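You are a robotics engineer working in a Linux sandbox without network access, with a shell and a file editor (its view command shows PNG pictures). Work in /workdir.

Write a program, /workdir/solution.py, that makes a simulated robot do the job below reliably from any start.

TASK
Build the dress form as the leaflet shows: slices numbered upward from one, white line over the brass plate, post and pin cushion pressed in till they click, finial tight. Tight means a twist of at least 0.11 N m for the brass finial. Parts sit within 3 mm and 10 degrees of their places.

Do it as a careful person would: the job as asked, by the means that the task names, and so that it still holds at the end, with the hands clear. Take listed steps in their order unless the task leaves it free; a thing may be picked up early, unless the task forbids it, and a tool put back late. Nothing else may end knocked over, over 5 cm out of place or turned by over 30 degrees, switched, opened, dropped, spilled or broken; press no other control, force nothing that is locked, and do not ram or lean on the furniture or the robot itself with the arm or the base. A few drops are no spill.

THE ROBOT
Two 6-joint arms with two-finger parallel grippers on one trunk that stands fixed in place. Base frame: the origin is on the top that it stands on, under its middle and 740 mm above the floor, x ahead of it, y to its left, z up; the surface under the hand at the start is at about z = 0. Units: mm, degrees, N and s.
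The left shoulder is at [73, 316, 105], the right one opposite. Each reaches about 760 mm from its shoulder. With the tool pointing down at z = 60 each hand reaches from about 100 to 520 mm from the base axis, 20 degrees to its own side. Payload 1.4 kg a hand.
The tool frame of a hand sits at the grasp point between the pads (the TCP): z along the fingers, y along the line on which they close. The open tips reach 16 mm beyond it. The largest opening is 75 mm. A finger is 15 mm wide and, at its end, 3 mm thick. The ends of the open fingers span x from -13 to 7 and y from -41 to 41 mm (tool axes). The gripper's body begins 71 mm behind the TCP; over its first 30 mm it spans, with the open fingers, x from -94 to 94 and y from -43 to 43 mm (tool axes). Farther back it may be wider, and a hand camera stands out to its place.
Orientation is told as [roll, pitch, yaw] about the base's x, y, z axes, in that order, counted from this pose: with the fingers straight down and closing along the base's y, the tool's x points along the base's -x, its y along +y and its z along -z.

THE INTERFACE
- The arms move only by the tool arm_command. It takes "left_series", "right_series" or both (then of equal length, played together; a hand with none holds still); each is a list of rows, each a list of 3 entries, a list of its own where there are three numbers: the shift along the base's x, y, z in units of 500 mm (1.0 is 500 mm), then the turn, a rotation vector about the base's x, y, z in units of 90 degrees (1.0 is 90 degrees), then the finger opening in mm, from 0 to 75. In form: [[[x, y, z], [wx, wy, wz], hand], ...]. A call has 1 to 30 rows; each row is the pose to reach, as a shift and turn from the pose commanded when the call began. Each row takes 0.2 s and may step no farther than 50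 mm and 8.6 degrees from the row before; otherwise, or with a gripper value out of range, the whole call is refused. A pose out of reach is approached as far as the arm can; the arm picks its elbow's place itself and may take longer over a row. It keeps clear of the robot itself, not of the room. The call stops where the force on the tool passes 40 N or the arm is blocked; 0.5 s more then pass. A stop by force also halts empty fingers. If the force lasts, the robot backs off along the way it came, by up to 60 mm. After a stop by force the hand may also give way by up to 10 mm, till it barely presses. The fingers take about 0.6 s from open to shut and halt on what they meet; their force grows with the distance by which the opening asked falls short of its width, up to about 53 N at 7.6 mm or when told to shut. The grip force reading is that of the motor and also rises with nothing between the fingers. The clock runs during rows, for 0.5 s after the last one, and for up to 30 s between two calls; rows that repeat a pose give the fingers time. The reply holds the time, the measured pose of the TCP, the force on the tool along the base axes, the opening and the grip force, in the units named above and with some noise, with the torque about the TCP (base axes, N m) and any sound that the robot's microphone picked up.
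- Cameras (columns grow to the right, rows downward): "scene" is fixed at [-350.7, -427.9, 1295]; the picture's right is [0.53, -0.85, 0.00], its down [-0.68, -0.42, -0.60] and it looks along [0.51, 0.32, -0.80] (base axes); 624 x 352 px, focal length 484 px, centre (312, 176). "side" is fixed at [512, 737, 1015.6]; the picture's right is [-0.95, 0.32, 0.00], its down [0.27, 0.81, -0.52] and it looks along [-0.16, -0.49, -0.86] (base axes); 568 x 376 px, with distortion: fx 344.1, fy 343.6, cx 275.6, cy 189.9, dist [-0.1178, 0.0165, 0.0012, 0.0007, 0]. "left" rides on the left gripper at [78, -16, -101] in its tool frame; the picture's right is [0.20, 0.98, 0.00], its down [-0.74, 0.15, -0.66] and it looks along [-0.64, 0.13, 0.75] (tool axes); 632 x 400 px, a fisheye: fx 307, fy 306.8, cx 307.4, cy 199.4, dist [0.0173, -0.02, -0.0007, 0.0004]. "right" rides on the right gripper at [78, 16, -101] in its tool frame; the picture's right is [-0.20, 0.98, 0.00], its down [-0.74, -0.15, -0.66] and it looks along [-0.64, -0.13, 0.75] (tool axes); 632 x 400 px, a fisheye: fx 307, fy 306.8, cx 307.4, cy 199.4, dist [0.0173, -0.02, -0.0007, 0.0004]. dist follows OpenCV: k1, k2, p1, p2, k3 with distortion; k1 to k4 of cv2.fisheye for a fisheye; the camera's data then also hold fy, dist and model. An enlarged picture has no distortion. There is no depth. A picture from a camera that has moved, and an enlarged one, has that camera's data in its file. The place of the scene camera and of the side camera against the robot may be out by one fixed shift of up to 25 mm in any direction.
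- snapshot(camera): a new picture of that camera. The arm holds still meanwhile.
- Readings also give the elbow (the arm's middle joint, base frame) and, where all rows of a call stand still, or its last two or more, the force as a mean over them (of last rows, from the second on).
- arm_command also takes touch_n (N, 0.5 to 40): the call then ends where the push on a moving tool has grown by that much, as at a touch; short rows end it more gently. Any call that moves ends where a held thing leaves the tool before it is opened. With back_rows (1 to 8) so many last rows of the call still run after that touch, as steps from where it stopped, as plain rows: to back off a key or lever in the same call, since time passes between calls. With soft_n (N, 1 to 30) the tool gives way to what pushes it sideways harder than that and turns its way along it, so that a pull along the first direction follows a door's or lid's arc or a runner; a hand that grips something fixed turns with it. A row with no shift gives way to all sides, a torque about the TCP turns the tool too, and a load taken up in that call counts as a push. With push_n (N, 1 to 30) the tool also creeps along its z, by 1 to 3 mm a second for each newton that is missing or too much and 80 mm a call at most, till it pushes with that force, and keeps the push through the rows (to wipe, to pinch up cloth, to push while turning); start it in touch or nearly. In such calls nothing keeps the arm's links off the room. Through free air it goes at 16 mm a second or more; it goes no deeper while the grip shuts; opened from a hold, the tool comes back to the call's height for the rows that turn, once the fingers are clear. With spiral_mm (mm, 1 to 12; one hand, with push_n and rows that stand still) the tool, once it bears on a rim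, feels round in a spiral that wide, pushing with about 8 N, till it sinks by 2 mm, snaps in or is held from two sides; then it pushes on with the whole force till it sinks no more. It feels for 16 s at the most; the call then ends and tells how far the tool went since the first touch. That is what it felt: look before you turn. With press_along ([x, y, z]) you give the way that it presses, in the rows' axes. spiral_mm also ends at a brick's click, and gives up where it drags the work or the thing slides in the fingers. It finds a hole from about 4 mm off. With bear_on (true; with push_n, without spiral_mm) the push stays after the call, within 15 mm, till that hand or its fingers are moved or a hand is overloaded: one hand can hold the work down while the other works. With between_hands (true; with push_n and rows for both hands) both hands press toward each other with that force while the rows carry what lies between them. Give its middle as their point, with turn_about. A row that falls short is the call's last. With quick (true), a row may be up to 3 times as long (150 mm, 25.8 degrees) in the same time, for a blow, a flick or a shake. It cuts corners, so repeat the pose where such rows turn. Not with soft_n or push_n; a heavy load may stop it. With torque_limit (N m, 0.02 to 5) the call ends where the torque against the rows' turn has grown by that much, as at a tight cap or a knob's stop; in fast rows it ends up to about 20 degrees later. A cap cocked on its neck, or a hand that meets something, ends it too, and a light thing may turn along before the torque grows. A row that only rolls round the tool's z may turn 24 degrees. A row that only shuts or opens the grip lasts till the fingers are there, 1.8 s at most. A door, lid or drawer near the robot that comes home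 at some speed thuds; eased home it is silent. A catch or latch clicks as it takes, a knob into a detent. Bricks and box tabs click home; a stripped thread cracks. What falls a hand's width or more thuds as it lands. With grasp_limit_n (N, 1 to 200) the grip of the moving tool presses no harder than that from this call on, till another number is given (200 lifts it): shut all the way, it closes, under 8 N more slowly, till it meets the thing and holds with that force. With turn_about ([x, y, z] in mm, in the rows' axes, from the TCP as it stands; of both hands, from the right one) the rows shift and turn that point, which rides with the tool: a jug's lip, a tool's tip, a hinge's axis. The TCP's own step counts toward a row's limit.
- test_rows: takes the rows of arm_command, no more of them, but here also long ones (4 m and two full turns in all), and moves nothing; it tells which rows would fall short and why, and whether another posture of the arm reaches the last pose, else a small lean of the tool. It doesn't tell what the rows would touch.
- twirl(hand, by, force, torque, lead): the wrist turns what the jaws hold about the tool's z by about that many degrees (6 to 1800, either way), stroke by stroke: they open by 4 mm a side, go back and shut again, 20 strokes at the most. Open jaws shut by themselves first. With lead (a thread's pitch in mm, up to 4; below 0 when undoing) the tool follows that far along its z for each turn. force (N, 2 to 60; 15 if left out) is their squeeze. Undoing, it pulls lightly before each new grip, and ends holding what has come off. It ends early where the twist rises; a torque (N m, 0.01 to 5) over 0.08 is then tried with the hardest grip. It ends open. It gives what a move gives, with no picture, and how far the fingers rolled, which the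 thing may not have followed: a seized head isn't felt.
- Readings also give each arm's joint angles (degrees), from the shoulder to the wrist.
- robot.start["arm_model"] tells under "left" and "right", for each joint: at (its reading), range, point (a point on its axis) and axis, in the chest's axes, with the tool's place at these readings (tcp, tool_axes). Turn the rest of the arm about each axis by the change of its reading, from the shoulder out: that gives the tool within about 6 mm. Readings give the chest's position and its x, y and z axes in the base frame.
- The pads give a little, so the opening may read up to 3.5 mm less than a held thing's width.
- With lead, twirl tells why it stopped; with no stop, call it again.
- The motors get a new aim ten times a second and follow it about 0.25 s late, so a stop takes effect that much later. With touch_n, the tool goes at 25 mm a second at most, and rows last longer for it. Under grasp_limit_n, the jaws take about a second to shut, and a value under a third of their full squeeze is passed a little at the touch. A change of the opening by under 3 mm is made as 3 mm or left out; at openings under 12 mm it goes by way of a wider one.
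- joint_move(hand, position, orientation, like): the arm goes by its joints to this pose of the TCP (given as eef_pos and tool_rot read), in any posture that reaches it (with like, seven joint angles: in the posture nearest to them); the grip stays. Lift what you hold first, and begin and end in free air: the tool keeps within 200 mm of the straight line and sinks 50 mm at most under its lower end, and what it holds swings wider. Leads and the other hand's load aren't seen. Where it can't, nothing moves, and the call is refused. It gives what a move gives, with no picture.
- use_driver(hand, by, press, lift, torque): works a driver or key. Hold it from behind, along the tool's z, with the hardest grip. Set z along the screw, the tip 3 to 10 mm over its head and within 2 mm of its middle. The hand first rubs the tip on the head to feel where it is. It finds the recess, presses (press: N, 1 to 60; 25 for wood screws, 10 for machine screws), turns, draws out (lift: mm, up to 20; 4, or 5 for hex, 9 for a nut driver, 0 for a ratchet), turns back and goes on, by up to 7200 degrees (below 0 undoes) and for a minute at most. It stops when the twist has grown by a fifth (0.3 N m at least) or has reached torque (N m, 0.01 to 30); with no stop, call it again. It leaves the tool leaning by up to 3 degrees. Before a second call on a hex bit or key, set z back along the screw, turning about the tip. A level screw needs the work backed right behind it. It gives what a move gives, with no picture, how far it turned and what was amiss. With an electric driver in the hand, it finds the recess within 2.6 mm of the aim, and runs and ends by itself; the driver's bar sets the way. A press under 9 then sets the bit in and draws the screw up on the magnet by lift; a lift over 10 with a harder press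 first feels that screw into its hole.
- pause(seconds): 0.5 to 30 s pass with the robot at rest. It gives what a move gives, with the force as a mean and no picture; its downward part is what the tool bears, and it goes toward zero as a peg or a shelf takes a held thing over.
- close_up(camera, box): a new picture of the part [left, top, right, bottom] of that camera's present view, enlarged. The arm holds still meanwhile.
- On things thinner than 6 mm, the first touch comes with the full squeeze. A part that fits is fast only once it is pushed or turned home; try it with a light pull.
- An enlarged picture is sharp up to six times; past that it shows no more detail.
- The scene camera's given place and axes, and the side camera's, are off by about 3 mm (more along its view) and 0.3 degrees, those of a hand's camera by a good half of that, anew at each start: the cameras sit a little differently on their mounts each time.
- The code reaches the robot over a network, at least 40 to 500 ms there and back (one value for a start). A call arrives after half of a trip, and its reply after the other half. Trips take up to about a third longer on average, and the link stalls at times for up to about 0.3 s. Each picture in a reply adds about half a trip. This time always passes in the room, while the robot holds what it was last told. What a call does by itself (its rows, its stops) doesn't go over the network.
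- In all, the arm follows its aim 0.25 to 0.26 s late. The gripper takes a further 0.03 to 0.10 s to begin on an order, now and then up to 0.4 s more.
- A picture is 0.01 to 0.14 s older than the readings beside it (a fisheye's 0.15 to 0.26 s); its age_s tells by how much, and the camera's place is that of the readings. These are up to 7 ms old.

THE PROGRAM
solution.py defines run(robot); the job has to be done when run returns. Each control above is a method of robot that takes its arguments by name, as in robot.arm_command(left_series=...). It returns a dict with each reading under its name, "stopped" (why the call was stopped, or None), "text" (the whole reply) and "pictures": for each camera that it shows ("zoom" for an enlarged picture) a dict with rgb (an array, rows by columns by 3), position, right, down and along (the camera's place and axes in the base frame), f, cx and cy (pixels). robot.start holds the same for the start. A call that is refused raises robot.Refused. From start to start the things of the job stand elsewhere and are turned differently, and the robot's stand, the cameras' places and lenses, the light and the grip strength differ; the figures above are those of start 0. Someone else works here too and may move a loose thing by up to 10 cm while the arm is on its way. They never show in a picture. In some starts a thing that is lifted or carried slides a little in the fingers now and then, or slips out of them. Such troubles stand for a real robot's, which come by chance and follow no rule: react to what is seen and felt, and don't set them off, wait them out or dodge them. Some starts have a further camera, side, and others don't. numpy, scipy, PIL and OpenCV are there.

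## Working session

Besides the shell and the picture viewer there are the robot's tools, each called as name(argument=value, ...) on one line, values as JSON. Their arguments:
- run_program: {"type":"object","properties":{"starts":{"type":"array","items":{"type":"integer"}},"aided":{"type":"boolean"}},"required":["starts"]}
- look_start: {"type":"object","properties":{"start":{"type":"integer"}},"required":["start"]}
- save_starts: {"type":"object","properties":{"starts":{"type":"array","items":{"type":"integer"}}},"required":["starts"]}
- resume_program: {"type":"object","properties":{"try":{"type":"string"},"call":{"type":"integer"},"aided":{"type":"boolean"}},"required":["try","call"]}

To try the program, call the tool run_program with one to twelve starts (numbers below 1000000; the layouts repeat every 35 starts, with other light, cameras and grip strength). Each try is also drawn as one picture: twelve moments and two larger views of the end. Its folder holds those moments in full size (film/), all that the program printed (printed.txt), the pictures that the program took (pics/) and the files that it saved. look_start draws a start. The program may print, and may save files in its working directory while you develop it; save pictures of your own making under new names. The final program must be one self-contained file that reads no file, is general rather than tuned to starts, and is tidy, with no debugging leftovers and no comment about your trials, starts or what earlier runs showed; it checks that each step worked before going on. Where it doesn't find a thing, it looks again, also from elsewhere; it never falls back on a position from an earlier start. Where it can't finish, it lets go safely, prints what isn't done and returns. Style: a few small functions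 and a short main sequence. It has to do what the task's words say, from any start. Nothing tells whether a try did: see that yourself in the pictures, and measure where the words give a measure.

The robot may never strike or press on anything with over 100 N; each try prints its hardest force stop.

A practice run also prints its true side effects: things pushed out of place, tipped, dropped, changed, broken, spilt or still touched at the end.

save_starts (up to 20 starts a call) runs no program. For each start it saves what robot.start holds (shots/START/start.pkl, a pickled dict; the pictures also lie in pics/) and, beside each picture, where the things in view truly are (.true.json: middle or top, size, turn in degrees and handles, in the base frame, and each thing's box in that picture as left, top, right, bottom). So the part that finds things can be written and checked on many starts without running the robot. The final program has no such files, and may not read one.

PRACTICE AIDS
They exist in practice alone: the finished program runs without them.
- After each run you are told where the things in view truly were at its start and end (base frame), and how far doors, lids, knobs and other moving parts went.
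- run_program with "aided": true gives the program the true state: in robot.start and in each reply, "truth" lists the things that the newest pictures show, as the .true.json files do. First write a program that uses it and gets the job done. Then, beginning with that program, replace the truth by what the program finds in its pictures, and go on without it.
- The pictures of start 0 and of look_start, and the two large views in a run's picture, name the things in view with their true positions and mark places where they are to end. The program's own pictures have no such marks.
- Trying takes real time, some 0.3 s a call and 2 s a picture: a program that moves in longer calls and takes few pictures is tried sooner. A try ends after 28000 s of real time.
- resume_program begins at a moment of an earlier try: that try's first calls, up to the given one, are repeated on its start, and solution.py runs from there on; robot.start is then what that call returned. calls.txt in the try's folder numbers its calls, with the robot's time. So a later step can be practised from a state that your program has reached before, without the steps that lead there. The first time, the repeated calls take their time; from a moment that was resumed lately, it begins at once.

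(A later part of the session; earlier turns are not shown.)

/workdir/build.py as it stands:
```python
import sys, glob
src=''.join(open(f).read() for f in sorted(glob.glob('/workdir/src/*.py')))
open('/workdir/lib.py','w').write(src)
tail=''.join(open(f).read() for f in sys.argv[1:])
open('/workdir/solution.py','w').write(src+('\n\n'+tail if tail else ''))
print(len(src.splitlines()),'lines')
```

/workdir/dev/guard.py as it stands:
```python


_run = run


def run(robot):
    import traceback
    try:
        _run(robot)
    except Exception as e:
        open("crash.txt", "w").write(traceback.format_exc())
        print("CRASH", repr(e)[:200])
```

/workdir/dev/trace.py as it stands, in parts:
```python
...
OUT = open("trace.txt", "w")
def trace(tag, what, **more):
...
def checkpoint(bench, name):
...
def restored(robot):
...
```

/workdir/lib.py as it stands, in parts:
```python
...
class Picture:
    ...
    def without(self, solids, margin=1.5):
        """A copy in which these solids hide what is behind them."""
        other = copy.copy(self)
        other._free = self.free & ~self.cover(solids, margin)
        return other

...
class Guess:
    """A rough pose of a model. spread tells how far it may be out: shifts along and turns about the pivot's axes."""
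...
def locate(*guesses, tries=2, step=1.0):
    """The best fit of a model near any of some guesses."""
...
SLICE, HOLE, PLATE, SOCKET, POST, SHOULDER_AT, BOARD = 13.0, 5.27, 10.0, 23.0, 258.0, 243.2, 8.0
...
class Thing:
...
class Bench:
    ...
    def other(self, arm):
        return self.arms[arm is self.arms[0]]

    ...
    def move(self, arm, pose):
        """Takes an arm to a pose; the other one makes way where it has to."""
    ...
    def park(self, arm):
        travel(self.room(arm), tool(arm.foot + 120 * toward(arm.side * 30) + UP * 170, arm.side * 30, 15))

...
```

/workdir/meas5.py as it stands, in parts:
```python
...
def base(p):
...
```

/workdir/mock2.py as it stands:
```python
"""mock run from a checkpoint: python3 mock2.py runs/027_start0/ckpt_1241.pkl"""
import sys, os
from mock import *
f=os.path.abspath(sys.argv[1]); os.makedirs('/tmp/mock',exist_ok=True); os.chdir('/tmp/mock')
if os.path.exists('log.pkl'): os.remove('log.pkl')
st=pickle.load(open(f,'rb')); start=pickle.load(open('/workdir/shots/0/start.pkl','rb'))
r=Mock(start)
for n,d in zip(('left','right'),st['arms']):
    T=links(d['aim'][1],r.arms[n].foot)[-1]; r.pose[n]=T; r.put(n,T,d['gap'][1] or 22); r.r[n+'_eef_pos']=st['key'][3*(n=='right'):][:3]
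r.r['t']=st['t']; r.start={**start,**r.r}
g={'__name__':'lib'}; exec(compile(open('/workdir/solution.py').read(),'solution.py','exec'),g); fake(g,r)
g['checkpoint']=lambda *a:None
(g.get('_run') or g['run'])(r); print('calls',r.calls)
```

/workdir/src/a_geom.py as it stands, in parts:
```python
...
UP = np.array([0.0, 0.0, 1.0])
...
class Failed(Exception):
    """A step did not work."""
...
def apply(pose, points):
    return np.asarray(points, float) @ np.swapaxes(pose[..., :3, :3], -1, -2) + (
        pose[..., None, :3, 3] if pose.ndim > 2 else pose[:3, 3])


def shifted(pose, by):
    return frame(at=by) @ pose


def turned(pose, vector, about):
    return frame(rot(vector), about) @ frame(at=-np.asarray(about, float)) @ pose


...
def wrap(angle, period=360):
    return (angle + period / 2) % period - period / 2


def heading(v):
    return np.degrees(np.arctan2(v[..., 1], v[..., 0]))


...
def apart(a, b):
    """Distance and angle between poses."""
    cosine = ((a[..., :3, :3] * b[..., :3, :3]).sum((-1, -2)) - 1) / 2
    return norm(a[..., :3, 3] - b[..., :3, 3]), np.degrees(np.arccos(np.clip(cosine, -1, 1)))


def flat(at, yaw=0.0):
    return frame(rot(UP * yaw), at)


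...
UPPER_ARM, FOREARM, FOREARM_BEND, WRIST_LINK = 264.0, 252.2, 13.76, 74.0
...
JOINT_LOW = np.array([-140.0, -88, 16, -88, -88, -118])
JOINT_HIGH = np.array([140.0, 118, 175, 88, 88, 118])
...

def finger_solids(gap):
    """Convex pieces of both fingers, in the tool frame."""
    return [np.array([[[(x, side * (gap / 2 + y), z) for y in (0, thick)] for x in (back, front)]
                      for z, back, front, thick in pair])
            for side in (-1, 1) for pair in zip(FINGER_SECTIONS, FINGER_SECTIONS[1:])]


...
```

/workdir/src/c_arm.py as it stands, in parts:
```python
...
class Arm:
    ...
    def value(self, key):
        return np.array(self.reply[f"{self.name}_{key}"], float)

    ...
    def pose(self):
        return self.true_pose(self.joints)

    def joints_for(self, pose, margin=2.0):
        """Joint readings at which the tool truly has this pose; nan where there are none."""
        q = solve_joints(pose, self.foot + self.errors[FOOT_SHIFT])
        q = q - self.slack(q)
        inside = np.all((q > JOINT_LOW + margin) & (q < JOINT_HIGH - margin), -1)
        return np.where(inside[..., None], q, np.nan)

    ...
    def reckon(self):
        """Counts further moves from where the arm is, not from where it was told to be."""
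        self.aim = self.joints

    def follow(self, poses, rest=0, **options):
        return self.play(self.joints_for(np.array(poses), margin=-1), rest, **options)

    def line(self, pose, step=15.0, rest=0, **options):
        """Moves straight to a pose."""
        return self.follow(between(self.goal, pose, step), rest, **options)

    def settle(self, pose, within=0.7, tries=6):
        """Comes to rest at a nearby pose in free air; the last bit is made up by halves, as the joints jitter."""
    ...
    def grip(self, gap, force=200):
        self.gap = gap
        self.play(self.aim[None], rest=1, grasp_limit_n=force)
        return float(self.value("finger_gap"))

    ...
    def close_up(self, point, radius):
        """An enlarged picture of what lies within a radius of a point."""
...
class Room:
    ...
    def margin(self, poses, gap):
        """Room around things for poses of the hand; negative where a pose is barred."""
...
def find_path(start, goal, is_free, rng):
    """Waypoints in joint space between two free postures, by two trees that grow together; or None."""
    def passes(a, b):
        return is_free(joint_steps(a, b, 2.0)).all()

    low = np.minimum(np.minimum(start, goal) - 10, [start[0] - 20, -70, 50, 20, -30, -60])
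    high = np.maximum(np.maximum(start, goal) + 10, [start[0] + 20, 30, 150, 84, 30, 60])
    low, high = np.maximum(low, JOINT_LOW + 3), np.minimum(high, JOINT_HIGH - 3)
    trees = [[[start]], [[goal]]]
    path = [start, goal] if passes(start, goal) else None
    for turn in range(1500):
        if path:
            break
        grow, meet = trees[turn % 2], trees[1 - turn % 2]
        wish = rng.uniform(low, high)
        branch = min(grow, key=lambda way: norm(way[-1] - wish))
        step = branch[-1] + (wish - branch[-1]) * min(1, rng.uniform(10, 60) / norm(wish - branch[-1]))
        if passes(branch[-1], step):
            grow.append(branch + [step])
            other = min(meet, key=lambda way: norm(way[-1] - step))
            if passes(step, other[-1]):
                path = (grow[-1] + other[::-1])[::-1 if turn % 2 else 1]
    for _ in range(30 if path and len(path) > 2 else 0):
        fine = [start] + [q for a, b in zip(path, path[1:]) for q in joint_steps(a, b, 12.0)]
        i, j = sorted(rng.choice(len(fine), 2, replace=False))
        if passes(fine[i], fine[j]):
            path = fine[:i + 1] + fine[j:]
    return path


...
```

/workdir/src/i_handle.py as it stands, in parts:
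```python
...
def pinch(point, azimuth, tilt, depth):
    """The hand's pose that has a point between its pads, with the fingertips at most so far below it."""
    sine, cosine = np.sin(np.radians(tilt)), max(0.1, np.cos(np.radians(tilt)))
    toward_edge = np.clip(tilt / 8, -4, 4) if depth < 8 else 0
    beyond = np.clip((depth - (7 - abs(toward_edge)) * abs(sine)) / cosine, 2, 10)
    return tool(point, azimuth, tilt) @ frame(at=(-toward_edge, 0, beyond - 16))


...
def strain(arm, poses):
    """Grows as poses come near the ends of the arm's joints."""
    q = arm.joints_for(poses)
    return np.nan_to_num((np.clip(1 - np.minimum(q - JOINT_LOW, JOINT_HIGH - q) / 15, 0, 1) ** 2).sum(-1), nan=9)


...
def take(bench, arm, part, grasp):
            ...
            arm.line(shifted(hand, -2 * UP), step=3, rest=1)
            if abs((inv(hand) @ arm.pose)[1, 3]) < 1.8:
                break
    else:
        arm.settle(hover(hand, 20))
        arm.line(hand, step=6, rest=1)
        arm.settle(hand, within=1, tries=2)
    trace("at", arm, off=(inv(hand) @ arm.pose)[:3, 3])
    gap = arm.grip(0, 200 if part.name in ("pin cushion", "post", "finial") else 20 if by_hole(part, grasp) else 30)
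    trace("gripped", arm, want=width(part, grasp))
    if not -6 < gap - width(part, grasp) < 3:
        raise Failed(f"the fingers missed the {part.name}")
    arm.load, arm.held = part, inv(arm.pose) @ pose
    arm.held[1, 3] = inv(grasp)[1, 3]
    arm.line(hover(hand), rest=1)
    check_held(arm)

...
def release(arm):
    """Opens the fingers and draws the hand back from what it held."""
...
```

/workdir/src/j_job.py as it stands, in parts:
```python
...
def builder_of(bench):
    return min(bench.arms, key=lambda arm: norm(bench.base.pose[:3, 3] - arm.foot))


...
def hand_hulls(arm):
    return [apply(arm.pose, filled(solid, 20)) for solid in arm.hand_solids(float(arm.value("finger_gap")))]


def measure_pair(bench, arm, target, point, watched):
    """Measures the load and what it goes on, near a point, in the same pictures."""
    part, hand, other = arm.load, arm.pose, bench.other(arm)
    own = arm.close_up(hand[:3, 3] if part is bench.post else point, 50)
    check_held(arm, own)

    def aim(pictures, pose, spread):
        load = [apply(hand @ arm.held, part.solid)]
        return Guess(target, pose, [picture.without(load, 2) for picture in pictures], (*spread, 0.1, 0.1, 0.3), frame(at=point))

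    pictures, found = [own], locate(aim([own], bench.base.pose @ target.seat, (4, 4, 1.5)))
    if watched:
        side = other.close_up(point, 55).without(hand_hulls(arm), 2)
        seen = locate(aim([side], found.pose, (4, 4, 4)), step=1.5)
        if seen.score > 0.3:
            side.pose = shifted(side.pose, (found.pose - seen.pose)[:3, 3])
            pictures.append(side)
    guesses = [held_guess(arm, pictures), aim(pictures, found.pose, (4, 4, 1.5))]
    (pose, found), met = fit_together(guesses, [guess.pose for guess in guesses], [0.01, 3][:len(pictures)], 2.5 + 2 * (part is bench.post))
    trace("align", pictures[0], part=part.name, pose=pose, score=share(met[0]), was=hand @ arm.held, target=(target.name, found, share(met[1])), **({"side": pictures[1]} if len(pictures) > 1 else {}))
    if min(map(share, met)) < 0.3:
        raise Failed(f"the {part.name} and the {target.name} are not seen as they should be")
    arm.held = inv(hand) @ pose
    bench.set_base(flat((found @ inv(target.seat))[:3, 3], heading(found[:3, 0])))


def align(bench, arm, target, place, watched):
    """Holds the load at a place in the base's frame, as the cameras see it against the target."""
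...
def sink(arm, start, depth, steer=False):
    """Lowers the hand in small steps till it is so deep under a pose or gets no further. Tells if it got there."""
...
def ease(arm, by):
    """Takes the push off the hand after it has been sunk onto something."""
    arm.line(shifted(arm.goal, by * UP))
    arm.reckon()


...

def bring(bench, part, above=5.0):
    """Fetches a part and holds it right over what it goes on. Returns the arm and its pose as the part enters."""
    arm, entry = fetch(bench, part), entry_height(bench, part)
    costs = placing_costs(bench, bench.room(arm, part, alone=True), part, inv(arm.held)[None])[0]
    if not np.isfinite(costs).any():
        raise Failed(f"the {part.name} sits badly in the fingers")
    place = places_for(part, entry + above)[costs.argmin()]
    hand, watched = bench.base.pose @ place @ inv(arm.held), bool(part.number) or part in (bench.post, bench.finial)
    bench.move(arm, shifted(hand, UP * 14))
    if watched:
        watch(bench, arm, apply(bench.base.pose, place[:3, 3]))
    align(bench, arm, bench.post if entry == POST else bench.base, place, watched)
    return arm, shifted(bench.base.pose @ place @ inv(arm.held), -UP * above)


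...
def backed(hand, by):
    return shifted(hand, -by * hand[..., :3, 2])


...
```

View /workdir/v/a.png

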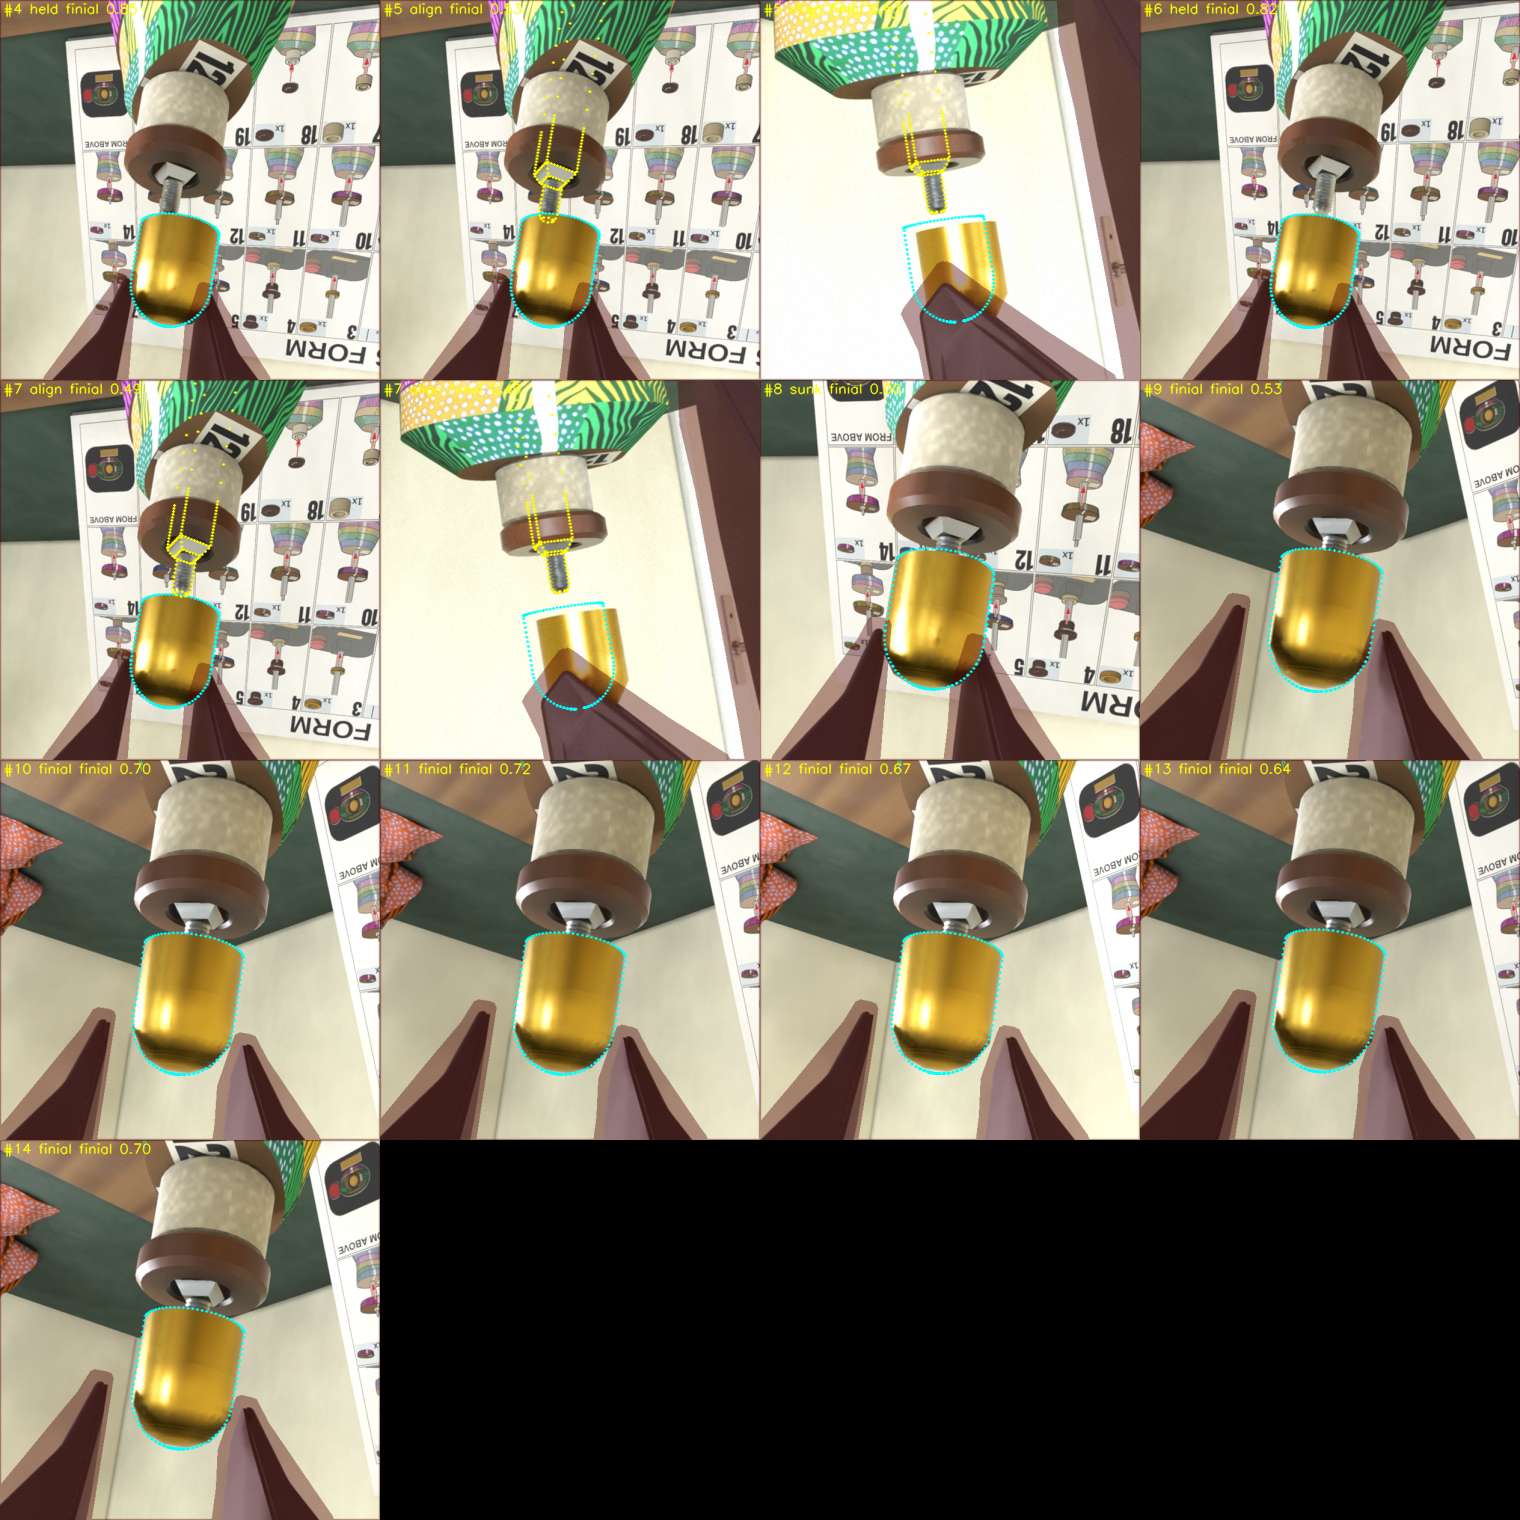

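```bash
cd /workdir && python3 - <<'EOF'
p='src/c_arm.py'; s=open(p).read()
s=s.replace("inside = np.all((q > JOINT_LOW + margin) & (q < JOINT_HIGH - margin), -1)","inside = leeway(q).min(-1) > margin")
s=s.replace("    low, high = np.maximum(low, JOINT_LOW + 3), np.minimum(high, JOINT_HIGH - 3)","    low, high = np.maximum(low, JOINT_LOW + 3), np.minimum(high, JOINT_HIGH - 3)")
open(p,'w').write(s)
p='src/a_geom.py'; s=open(p).read()
s=s.replace('''def finger_solids(gap):''','''def leeway(q):
    """How far each joint is from its ends; toward the stretched elbow, that counts by the reach that is left."""
    left = np.minimum(q - JOINT_LOW, JOINT_HIGH - q)
    left[..., 2] = np.minimum(left[..., 2], (q[..., 2] - FOREARM_BEND) ** 2 / 160 - 1.1)
    return left


def finger_solids(gap):''')
open(p,'w').write(s)
p='src/i_handle.py'; s=open(p).read()
s=s.replace('''    q = arm.joints_for(poses)
    return np.nan_to_num((np.clip(1 - np.minimum(q - JOINT_LOW, JOINT_HIGH - q) / 15, 0, 1) ** 2).sum(-1), nan=9)''','''    return np.nan_to_num((np.clip(1 - leeway(arm.joints_for(poses)) / 15, 0, 1) ** 2).sum(-1), nan=9)''')
s=s.replace('''    gap = arm.grip(0, 200''','''    if apart(arm.pose, hand)[0] > 4.5:
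        raise Failed(f"the fingers do not get to the {part.name}")
    gap = arm.grip(0, 200''')
open(p,'w').write(s)
p='src/j_job.py'; s=open(p).read()
s=s.replace('''        side = other.close_up(point, 55).without(hand_hulls(arm), 2)
        seen = locate(aim([side], found.pose, (4, 4, 4)), step=1.5)
        if seen.score > 0.3:
            side.pose = shifted(side.pose, (found.pose - seen.pose)[:3, 3])
            pictures.append(side)
''','''        side = other.close_up(point + 12 * UP, 55)
        seen = locate(Guess(part, hand @ arm.held, [side.without(hand_hulls(arm), 3)], (4, 4, 4, 0.3, 0.3, 0.3)), step=1.5)
        trace("side", side.without(hand_hulls(arm), 3), part=part.name, pose=seen.pose, score=seen.score, was=hand @ arm.held)
        if seen.score > 0.45:
            side.pose = shifted(side.pose, (hand @ arm.held - seen.pose)[:3, 3])
            pictures.append(side.without(hand_hulls(arm), 2))
            found = locate(aim(pictures, found.pose, (3, 3, 3)))
''')
s=s.replace("aim(pictures, found.pose, (4, 4, 1.5))]","aim(pictures, found.pose, (4, 4, 3 if watched else 1.5))]")
s=s.replace("bool(part.number) or part in (bench.post, bench.finial)","True")
s=s.replace("align(bench, arm, bench.post if entry == POST else bench.base, place, watched)","align(bench, arm, summit(bench) if entry == POST else bench.base, place, watched)")
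s=s.replace('''def bring(bench, part''','''def summit(bench):
    """What shows of the post's upper end, as a thing to aim at."""
    post, last = bench.post, [part for part in bench.parts if part.mounted][-1]
    top = 0 if last is post else last.seat[2, 3] + last.height
    shape = [post.shape[post.shape[:, 2] > top]]
    if top > POST - 25:
        shape.append(last.shape + np.pad(last.seat[:3, 3], (0, 10)))
    return Thing("post", np.concatenate(shape), post.solid, seat=post.seat)


def bring(bench, part''')
open(p,'w').write(s)
EOF
cat > dev/e6.py <<'EOF'
def swing_range(bench, arm, hand, axis):
    angles = np.arange(-120, 121, 4.0)
    poses = np.array([turned(hand, UP * a, axis) for a in angles])
    room = bench.room(arm, *bench.parts[-3:], bench.post)
    ok = (room.margin(poses, 36) >= 8) & np.isfinite(arm.joints_for(poses, 6)[:, 0] + arm.joints_for(shifted(poses, -10 * UP), 6)[:, 0])
    labels, _ = ndimage.label(ok)
    best = labels == np.bincount(labels[ok]).argmax() if ok.any() else ok
    return (angles[best].min(), angles[best].max()) if ok.any() else (0, 0)


def swing(arm, hand, axis, start, end, step=6, **options):
    return arm.follow([turned(hand, UP * a, axis) for a in np.linspace(start, end, int(abs(end - start) / step) + 2)[1:]], rest=2, **options)


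def run(robot):
    bench = restored(robot)
    part = bench.finial
    if not part.mounted:
        arm, entry = bring(bench, part)
        axis = apply(bench.base.pose, UP * POST)
        bench.park(bench.other(arm))
        sink(arm, entry, 0, steer=True)
        sink(arm, entry, 10)
        ease(arm, 7)
        low, high = swing_range(bench, arm, arm.pose, axis)
        swing(arm, arm.pose, axis, 0, low)
        release(arm)
        part.mounted = True
        checkpoint(bench, "finial placed")
    arm = builder_of(bench)
    arm.grip(40)
    def hand_on():
        return pinch(apply(part.pose, UP * 9), heading(part.middle - arm.foot), 65, 6)
    def look():
        picture = arm.close_up(part.middle, 40)
        fit = locate(Guess(part, flat(part.pose[:3, 3]), [picture], (2, 2, 2, 0.3, 0.3, 0.1)))
        trace("finial", picture, part="finial", pose=fit.pose, score=fit.score, was=flat(part.pose[:3, 3]))
        part.pose = fit.pose
    bench.move(arm, backed(hand_on(), 45))
    look()
    arm.line(hand_on(), step=8, rest=1)
    low, high = swing_range(bench, arm, hand_on(), part.middle)
    print("range", low, high, file=OUT, flush=True)
    at, tight = 0, 0
    for stroke in range(34):
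        look()
        hand, axis = hand_on(), part.middle
        swing(arm, hand, axis, at, high)
        arm.settle(turned(hand, UP * high, axis), 1.2, 3)
        gap = arm.grip(0, 30)
        T0 = arm.value("wrist_torque")
        arm.reckon()
        stopped = swing(arm, shifted(hand, -0.5 * UP), axis, high, low, torque_limit=0.2)
        at = wrap(heading(arm.pose[:3, 1]) - heading(hand[:3, 1]))
        trace("swing", arm, a=at, T0=100 * T0, T=100 * arm.value("wrist_torque"), off=(arm.pose - turned(hand, UP * at, axis))[:3, 3], motor=arm.value("gripper_force"))
        arm.grip(36)
        arm.reckon()
        if stroke == 15:
            checkpoint(bench, "16 strokes")
        if stopped:
            break
    checkpoint(bench, "tight")
EOF
python3 build.py dev/trace.py dev/w0.py dev/e6.py dev/guard.py; export OMP_NUM_THREADS=1 OPENBLAS_NUM_THREADS=1; python3 mock2.py runs/027_start0/ckpt_1241.pkl; grep "range\|fetch\|restage" /tmp/mock/trace.txt
```

```text
1637 lines
calls 214
fetch left t=1615.7 [310.7 149.3 316.6] F[ 0.1 -1.   0. ] gap 44.00786329761975 part=finial cost=[1.5 0.1] tilt=50.0
range -56.0 56.0
```

resume_program(try="027_start0", call=1241)

```text
start 0: the program ran to its end; ended at 1973 s after 189 calls; force stops 0; side effects: none; picture: runs/029_start0/film.png
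truly, at the start (base frame, mm): brass collar middle [584.0, 397.0, 5.0], turned -152.0 degrees; turned stem middle [600.0, -292.0, 15.0], turned 14.0 degrees; blue body slice middle [243.0, -68.0, 15.0], turned 54.0 degrees; pink body slice middle [332.0, 273.0, 15.0], turned -9.0 degrees; yellow body slice middle [367.0, -18.0, 15.0], turned 0.0 degrees; green body slice middle [367.0, 396.0, 15.0], turned 0.0 degrees; blue body slice middle [433.0, 593.0, 7.0], turned -63.0 degrees; pink body slice middle [508.0, -137.0, 15.0], turned 161.0 degrees; yellow body slice middle [136.0, 63.0, 7.0], turned 14.0 degrees; green body slice middle [367.0, 495.0, 15.0], turned 180.0 degrees; blue body slice middle [367.0, -120.0, 15.0], turned 0.0 degrees; pink body slice middle [142.0, 191.0, 7.0], turned -175.0 degrees; yellow body slice middle [262.0, -210.0, 15.0], turned 180.0 degrees; green body slice middle [463.0, 122.0, 7.0], turned 22.0 degrees; linen neck middle [324.0, -270.0, 14.0], turned 30.0 degrees; neck ring middle [457.0, 344.0, 12.0], turned -170.0 degrees
truly, at the end (base frame, mm): blue body slice middle [331.0, 147.0, 77.0], turned -42.0 degrees; pink body slice middle [331.0, 147.0, 90.0], turned -42.0 degrees; yellow body slice middle [331.0, 146.0, 103.0], turned -42.0 degrees; green body slice middle [330.0, 146.0, 116.0], turned -43.0 degrees; blue body slice middle [330.0, 145.0, 129.0], turned -42.0 degrees; pink body slice middle [329.0, 144.0, 142.0], turned -42.0 degrees; yellow body slice middle [328.0, 144.0, 155.0], turned -42.0 degrees; green body slice middle [327.0, 141.0, 168.0], turned -42.0 degrees; blue body slice middle [327.0, 142.0, 180.0], turned -43.0 degrees; pink body slice middle [327.0, 143.0, 193.0], turned -44.0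 degrees; yellow body slice middle [330.0, 145.0, 206.0], turned -42.0 degrees; green body slice middle [330.0, 146.0, 219.0], turned -42.0 degrees; linen neck middle [330.0, 145.0, 235.0], turned -28.0 degrees; neck ring middle [330.0, 145.0, 248.0], turned -156.0 degrees; square post middle [330.0, 145.0, 137.0], turned -42.0 degrees; brass finial middle [330.0, 145.0, 270.0], turned -73.0 degrees
```

```bash
cd /workdir && cat runs/029_start0/trace.txt runs/029_start0/crash.txt | cut -c1-190
```

```text
restored /workdir/runs/027_start0/ckpt_1241.pkl end
fetch left t=1615.7 [309.2 149.5 314.7] F[-0.3  0.7 -1.3] gap 43.8 part=finial cost=[1.5 0.1] tilt=50.0
#0 look finial score 0.77 at [ 464.  -221.6    9.4] lean 0 moved [ 2.  -3.6  1.4] [-0.3  0.3  0. ]
at left t=1633.0 [ 460.  -218.6   25.3] F[-0.7  0.2  0.4] gap 35.8 off=[ 3.3 -0.8  1.8]
gripped left t=1634.2 [ 460.  -218.1   25.5] F[-0.8  1.6 -0.1] gap 22.7 want=24.0
#1 held finial score 0.90 at [ 447.  -202.3   62.7] lean 1 moved [-0.   0.2  0.8] [-0.2  0.3 -0. ]
#2 held finial score 0.83 at [335.2 137.  270. ] lean 0 moved [ 0.7 -0.2 -0.2] [-0.2  0.4 -0.1]
#3 side finial score 0.49 at [334.4 137.7 273.1] lean 0 moved [-0.8  0.7  3.1] [ 0.  0. -0.]
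#4 align finial score 0.84 at [335.1 137.2 270. ] lean 0 moved [-0.1  0.2  0. ] [ 0.1  0.  -0. ] | post [337.4 136.4   6.3] 0.56
error left t=1654.0 [329.8 139.3 285.6] F[-0.2  0.3  0.2] gap 22.7 error=[-1.9  1.4  0.6] turn=[0.  0.3 0.1]
#5 held finial score 0.76 at [337.3 135.9 269.7] lean 0 moved [ 0.  -0.1  0.2] [ 0.2 -0.   0. ]
#6 side finial score 0.39 at [336.6 136.5 272.8] lean 0 moved [-0.7  0.6  3.1] [0. 0. 0.]
#7 align finial score 0.74 at [337.3 135.9 269.7] lean 0 moved [ 0. -0. -0.] [ 0.1 -0.   0. ] | post [336.7 135.8   6.5] 0.60
error left t=1660.6 [331.8 138.1 285. ] F[-0.4  0.6  0.2] gap 22.7 error=[ 0.6 -0.1  0.2] turn=[ 0.1 -0.1 -0. ]
sink left t=1666.7 [331.1 138.  282.4] F[ 0.6  1.  -0.1] gap 22.7 depth=-2.6 lead=0.9 off=[-0.1 -0.1] turn=[ 0.1  0.  -0. ]
sink left t=1667.5 [331.2 137.9 278.4] F[ 0.9 -0.9  1. ] gap 22.7 depth=1.4 lead=0.0 off=[-0.  -0.2] turn=[ 0.1  0.  -0. ]
sink left t=1668.2 [331.6 137.8 275.6] F[0.5 0.5 0.6] gap 22.7 depth=4.3 lead=0.7 off=[ 0.4 -0.2] turn=[-0.2 -0.   0.2]
sink left t=1669.1 [332.  138.1 275.4] F[1.4 1.3 1.4] gap 22.7 depth=4.4 lead=4.0 off=[0.7 0.1] turn=[-0.4 -0.4  0.4]
sink left t=1669.8 [332.  137.7 275.3] F[-0.5  0.8  2.8] gap 22.7 depth=4.6 lead=7.4 off=[ 0.7 -0.4] turn=[-0.7 -0.9  0.3]
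sink left t=1670.6 [331.9 137.3 275.2] F[0.  1.2 4.7] gap 22.7 depth=4.7 lead=10.7 off=[ 0.6 -0.7] turn=[-1.2 -1.6  0.3]
sink left t=1671.4 [332.  137.3 275. ] F[-0.6  1.9  4. ] gap 22.7 depth=4.8 lead=14.1 off=[ 0.7 -0.8] turn=[-1.5 -2.1  0.3]
== checkpoint call 1289 t=1678.8 cpu=6 before finial placed
#8 finial finial score 0.84 at [337.1 135.2 259.9] lean 0 moved [1.4 2.2 0.2] [-0.  0. -0.]
range -56.0 56.0
#9 finial finial score 0.77 at [337.4 136.1 260.1] lean 0 moved [0.2 0.9 0.2] [-0.   0.1 -0. ]
swing left t=1696.6 [336.  140.4 277.9] F[-0.7  1.2  1. ] gap 22.9 a=-56.2 T0=[ 1.  1. -1.] T=[0. 9. 2.] off=[-1.  -1.5  1.7] motor=31.5
#10 finial finial score 0.60 at [337.2 135.3 259.7] lean 0 moved [-0.1 -0.8 -0.4] [-0.  0.  0.]
swing left t=1711.0 [335.5 140.  277.3] F[-1.9  1.4  1.8] gap 22.7 a=-55.8 T0=[ 0. -6. -6.] T=[-9.  3. -2.] off=[-1.4 -1.1  1.5] motor=31.7
#11 finial finial score 0.64 at [336.7 134.6 259.5] lean 0 moved [-0.5 -0.7 -0.2] [-0.  0.  0.]
swing left t=1724.4 [335.1 139.9 279.2] F[-1.1  1.9  0.2] gap 23.0 a=-55.4 T0=[ 3.  3. -1.] T=[-3. 14. -6.] off=[-1.2 -0.5  3.6] motor=26.0
#12 finial finial score 0.76 at [336.1 134.6 258.9] lean 0 moved [-0.6 -0.  -0.6] [-0.  0. -0.]
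swing left t=1737.8 [335.3 141.  276.3] F[-1.1  2.   0.9] gap 23.2 a=-55.4 T0=[ 2.  0. -1.] T=[ 9.  4. -3.] off=[-0.4  0.7  1.2] motor=31.6
#13 finial finial score 0.71 at [336.2 134.8 258.6] lean 0 moved [ 0.1  0.2 -0.4] [-0.  0. -0.]
swing left t=1751.8 [336.1 142.3 274.3] F[-1.3  2.5  1.3] gap 23.0 a=-55.4 T0=[-2.  0.  0.] T=[ 0. -6. -5.] off=[ 0.3  1.7 -0.4] motor=31.5
#14 finial finial score 0.70 at [336.  134.7 258.7] lean 0 moved [-0.1 -0.1  0.1] [-0.  0.  0.]
swing left t=1766.1 [335.8 141.5 276.8] F[-1.5  3.3  2.4] gap 23.2 a=-55.0 T0=[1. 4. 3.] T=[-1.  4. -3.] off=[0.2 1.  2. ] motor=26.1
#15 finial finial score 0.71 at [336.4 134.6 258.3] lean 0 moved [ 0.3 -0.  -0.4] [-0.1  0.  -0. ]
swing left t=1780.5 [336.1 142.1 274. ] F[-1.7  1.9 -0.4] gap 23.4 a=-55.7 T0=[-3. -8.  2.] T=[  1. -10.   3.] off=[ 0.1  1.7 -0.3] motor=26.3
#16 finial finial score 0.75 at [336.3 134.9 257.9] lean 0 moved [-0.   0.3 -0.4] [-0.  0. -0.]
swing left t=1793.9 [336.1 141.3 273.7] F[-2.   3.2  1.3] gap 23.2 a=-55.5 T0=[-1. -5. -1.] T=[-2. -6. -1.] off=[ 0.1  0.6 -0.2] motor=25.0
#17 finial finial score 0.68 at [336.4 134.8 257.7] lean 0 moved [ 0.1 -0.1 -0.2] [-0.  0. -0.]
swing left t=1807.3 [335.7 142.  275.3] F[-1.4  2.2  1.3] gap 23.0 a=-55.4 T0=[-2. -1.  2.] T=[ 3. -1.  1.] off=[-0.4  1.4  1.5] motor=31.3
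#18 finial finial score 0.76 at [336.7 134.7 257.2] lean 0 moved [ 0.3 -0.2 -0.4] [-0.1  0.  -0. ]
swing left t=1822.8 [336.1 142.7 273.9] F[-0.5  3.9  2.8] gap 23.0 a=-55.1 T0=[-1. -2. -3.] T=[2. 2. 1.] off=[-0.2  2.2  0.6] motor=31.3
#19 finial finial score 0.73 at [336.8 134.6 256.9] lean 0 moved [ 0.1 -0.1 -0.3] [-0.1  0.  -0. ]
swing left t=1836.5 [336.1 141.8 273.8] F[-1.5  2.   1.2] gap 23.0 a=-55.4 T0=[ 1.  1. -3.] T=[-1.  5.  3.] off=[-0.3  1.4  0.7] motor=25.9
#20 finial finial score 0.77 at [336.7 134.6 256.7] lean 0 moved [-0.   0.1 -0.2] [-0.   0.1  0. ]
swing left t=1850.9 [336.6 142.1 273.1] F[-2.1  1.8  1.2] gap 22.7 a=-55.7 T0=[-1.  4. -1.] T=[  0. -12.   1.] off=[0.2 1.7 0.2] motor=26.3
#21 finial finial score 0.75 at [336.8 134.6 256.4] lean 0 moved [ 0.1  0.  -0.3] [-0.  0.  0.]
swing left t=1866.2 [336.3 142.4 273.8] F[-1.6  2.9  2. ] gap 22.9 a=-54.9 T0=[-6.  3.  1.] T=[ 1.  2. -3.] off=[-0.1  2.   1.3] motor=26.3
#22 finial finial score 0.77 at [337.  134.7 255.9] lean 0 moved [ 0.2  0.1 -0.6] [-0.1  0.  -0. ]
swing left t=1880.6 [336.3 142.1 272.9] F[0.2 2.1 1.6] gap 22.9 a=-55.1 T0=[ 1. -2.  3.] T=[ 5. 10.  1.] off=[-0.3  1.6  1. ] motor=31.3
#23 finial finial score 0.76 at [337.3 134.8 255.8] lean 0 moved [ 0.3  0.  -0.1] [-0.1  0.  -0. ]
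swing left t=1895.2 [337.1 142.2 271.6] F[-2.   2.4  0.3] gap 22.7 a=-55.7 T0=[3. 2. 0.] T=[ -4. -11.  -3.] off=[ 0.2  1.6 -0.3] motor=31.7
#24 finial finial score 0.75 at [337.6 134.7 255.4] lean 0 moved [ 0.3 -0.1 -0.4] [-0.  0. -0.]
swing left t=1909.8 [336.5 141.9 272.1] F[-1.8  1.8  1.6] gap 23.0 a=-55.4 T0=[ 4.  4. -1.] T=[9. 9. 3.] off=[-0.7  1.4  0.6] motor=25.8
== checkpoint call 1399 t=1912.0 cpu=11 before 16 strokes
#25 finial finial score 0.76 at [337.4 134.7 255.1] lean 0 moved [-0.2 -0.  -0.3] [-0.  0. -0.]
swing left t=1926.0 [336.9 141.  271.9] F[-1.3  1.7  0.5] gap 23.0 a=-55.8 T0=[-4. -6. -1.] T=[-4.  0. -3.] off=[-0.2  0.5  0.7] motor=30.7
#26 finial finial score 0.68 at [337.6 134.6 254.7] lean 0 moved [ 0.2 -0.1 -0.4] [-0.  0. -0.]
swing left t=1942.7 [337.4 141.3 272.1] F[-1.5  2.3  1.1] gap 22.9 a=-54.9 T0=[ 4.  0. -2.] T=[ -2. -12.   1.] off=[0.2 1.  1.3] motor=30.8
#27 finial finial score 0.78 at [337.5 134.4 254.7] lean 0 moved [-0.2 -0.2 -0. ] [-0.  0. -0.]
swing left t=1957.7 [337.  141.9 271.2] F[-2.1  1.3  0.5] gap 23.4 a=-55.1 T0=[-2. -8.  4.] T=[ 8. -1.  4.] off=[-0.1  1.8  0.4] motor=26.2
#28 finial finial score 0.73 at [337.7 134.6 253.8] lean 0 moved [ 0.3  0.2 -0.9] [-0.  0. -0.]
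!! call 1428 t=1971.2 [] stopped in row 6 (left hand): the torque grew by the amount asked; the commanded pose is now the measured one
swing left t=1971.2 [332.7 136.3 271.1] F[-0.3  0.8 -0.4] gap 22.7 a=29.5 T0=[5. 5. 5.] T=[  0.   3. -21.] off=[0.8 1.6 1.2] motor=29.0
== checkpoint call 1430 t=1973.4 cpu=12 before tightcat: runs/029_start0/crash.txt: No such file or directory
```

```bash
cd /workdir && python3 - <<'EOF'
s=open('dev/e6.py').read()
s=s[:s.index("def run(robot)")]+'''def run(robot):
    bench = restored(robot)
    part = bench.finial
    arm = builder_of(bench)
    hand, axis = pinch(apply(part.pose, UP * 9), heading(part.middle - arm.foot), 65, 6), part.middle
    def ramp(start, step, count, force):
        arm.grip(36)
        arm.reckon()
        swing(arm, hand, axis, wrap(heading(arm.pose[:3, 1]) - heading(hand[:3, 1])), start)
        arm.settle(turned(hand, UP * start, axis), 1, 3)
        arm.grip(0, force)
        line = f"ramp {step} force {force}:"
        for i in range(count):
            arm.follow([turned(hand, UP * (start + step * i), axis)], rest=2)
            line += f" {wrap(heading(arm.pose[:3, 1]) - heading(hand[:3, 1])):.1f}/{100 * arm.value('wrist_torque')[2]:.0f}"
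        print(line, file=OUT, flush=True)
    ramp(0, 1.5, 16, 30)
    ramp(25, -2, 24, 30)
    ramp(25, -2, 16, 200)
    arm.grip(36)
'''
open('dev/e7.py','w').write(s)
EOF
python3 build.py dev/trace.py dev/w0.py dev/e7.py dev/guard.py; export OMP_NUM_THREADS=1 OPENBLAS_NUM_THREADS=1; python3 mock2.py runs/029_start0/ckpt_1430.pkl
```

```text
1637 lines
calls 68
```

resume_program(try="029_start0", call=1430)

```text
start 0: the program ran to its end; ended at 2056 s after 68 calls; force stops 0; side effects: form finial is still touched; picture: runs/030_start0/film.png
truly, at the start (base frame, mm): brass collar middle [584.0, 397.0, 5.0], turned -152.0 degrees; turned stem middle [600.0, -292.0, 15.0], turned 14.0 degrees; blue body slice middle [243.0, -68.0, 15.0], turned 54.0 degrees; pink body slice middle [332.0, 273.0, 15.0], turned -9.0 degrees; yellow body slice middle [367.0, -18.0, 15.0], turned 0.0 degrees; green body slice middle [367.0, 396.0, 15.0], turned 0.0 degrees; blue body slice middle [433.0, 593.0, 7.0], turned -63.0 degrees; pink body slice middle [508.0, -137.0, 15.0], turned 161.0 degrees; yellow body slice middle [136.0, 63.0, 7.0], turned 14.0 degrees; green body slice middle [367.0, 495.0, 15.0], turned 180.0 degrees; blue body slice middle [367.0, -120.0, 15.0], turned 0.0 degrees; pink body slice middle [142.0, 191.0, 7.0], turned -175.0 degrees; yellow body slice middle [262.0, -210.0, 15.0], turned 180.0 degrees; green body slice middle [463.0, 122.0, 7.0], turned 22.0 degrees; linen neck middle [324.0, -270.0, 14.0], turned 30.0 degrees; neck ring middle [457.0, 344.0, 12.0], turned -170.0 degrees
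truly, at the end (base frame, mm): blue body slice middle [338.0, 156.0, 77.0], turned -66.0 degrees; pink body slice middle [338.0, 156.0, 90.0], turned -66.0 degrees; yellow body slice middle [337.0, 156.0, 103.0], turned -66.0 degrees; green body slice middle [337.0, 156.0, 116.0], turned -67.0 degrees; blue body slice middle [336.0, 155.0, 129.0], turned -66.0 degrees; pink body slice middle [335.0, 155.0, 142.0], turned -66.0 degrees; yellow body slice middle [334.0, 155.0, 155.0], turned -66.0 degrees; green body slice middle [332.0, 153.0, 168.0], turned -66.0 degrees; blue body slice middle [332.0, 154.0, 180.0], turned -67.0 degrees; pink body slice middle [333.0, 154.0, 193.0], turned -68.0 degrees; yellow body slice middle [336.0, 155.0, 206.0], turned -66.0 degrees; green body slice middle [337.0, 156.0, 219.0], turned -66.0 degrees; linen neck middle [336.0, 155.0, 235.0], turned -52.0 degrees; neck ring middle [336.0, 155.0, 248.0], turned 180.0 degrees; square post middle [336.0, 155.0, 137.0], turned -67.0 degrees; brass finial middle [336.0, 155.0, 270.0], turned -98.0 degrees
```

```bash
cd /workdir && cat runs/030_start0/trace.txt runs/030_start0/crash.txt
```

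```text
restored /workdir/runs/029_start0/ckpt_1430.pkl tight
ramp 1.5 force 30: 0.1/11 0.6/-13 2.3/-22 3.8/-17 5.2/-14 6.9/-17 8.1/-13 9.8/-13 11.6/-13 12.6/-8 14.5/-5 16.2/-6 17.5/-13 19.1/-4 20.7/-3 22.3/-5
ramp -2 force 30: 25.1/-4 23.6/7 21.9/6 19.7/13 17.8/6 15.7/14 14.0/15 11.7/8 9.6/11 7.9/13 5.8/16 4.0/20 2.0/14 0.0/16 -2.0/23 -4.0/16 -6.2/21 -8.1/26 -10.4/24 -11.9/20 -14.2/26 -16.2/21 -18.0/22 -20.2/14
ramp -2 force 200: 25.6/11 24.1/22 22.4/32 20.8/24 19.3/32 17.5/30 15.6/28 13.7/22 12.1/34 10.1/41 8.5/33 6.8/40 5.0/40 3.3/39 1.1/37 -0.7/43cat: runs/030_start0/crash.txt: No such file or directory
```

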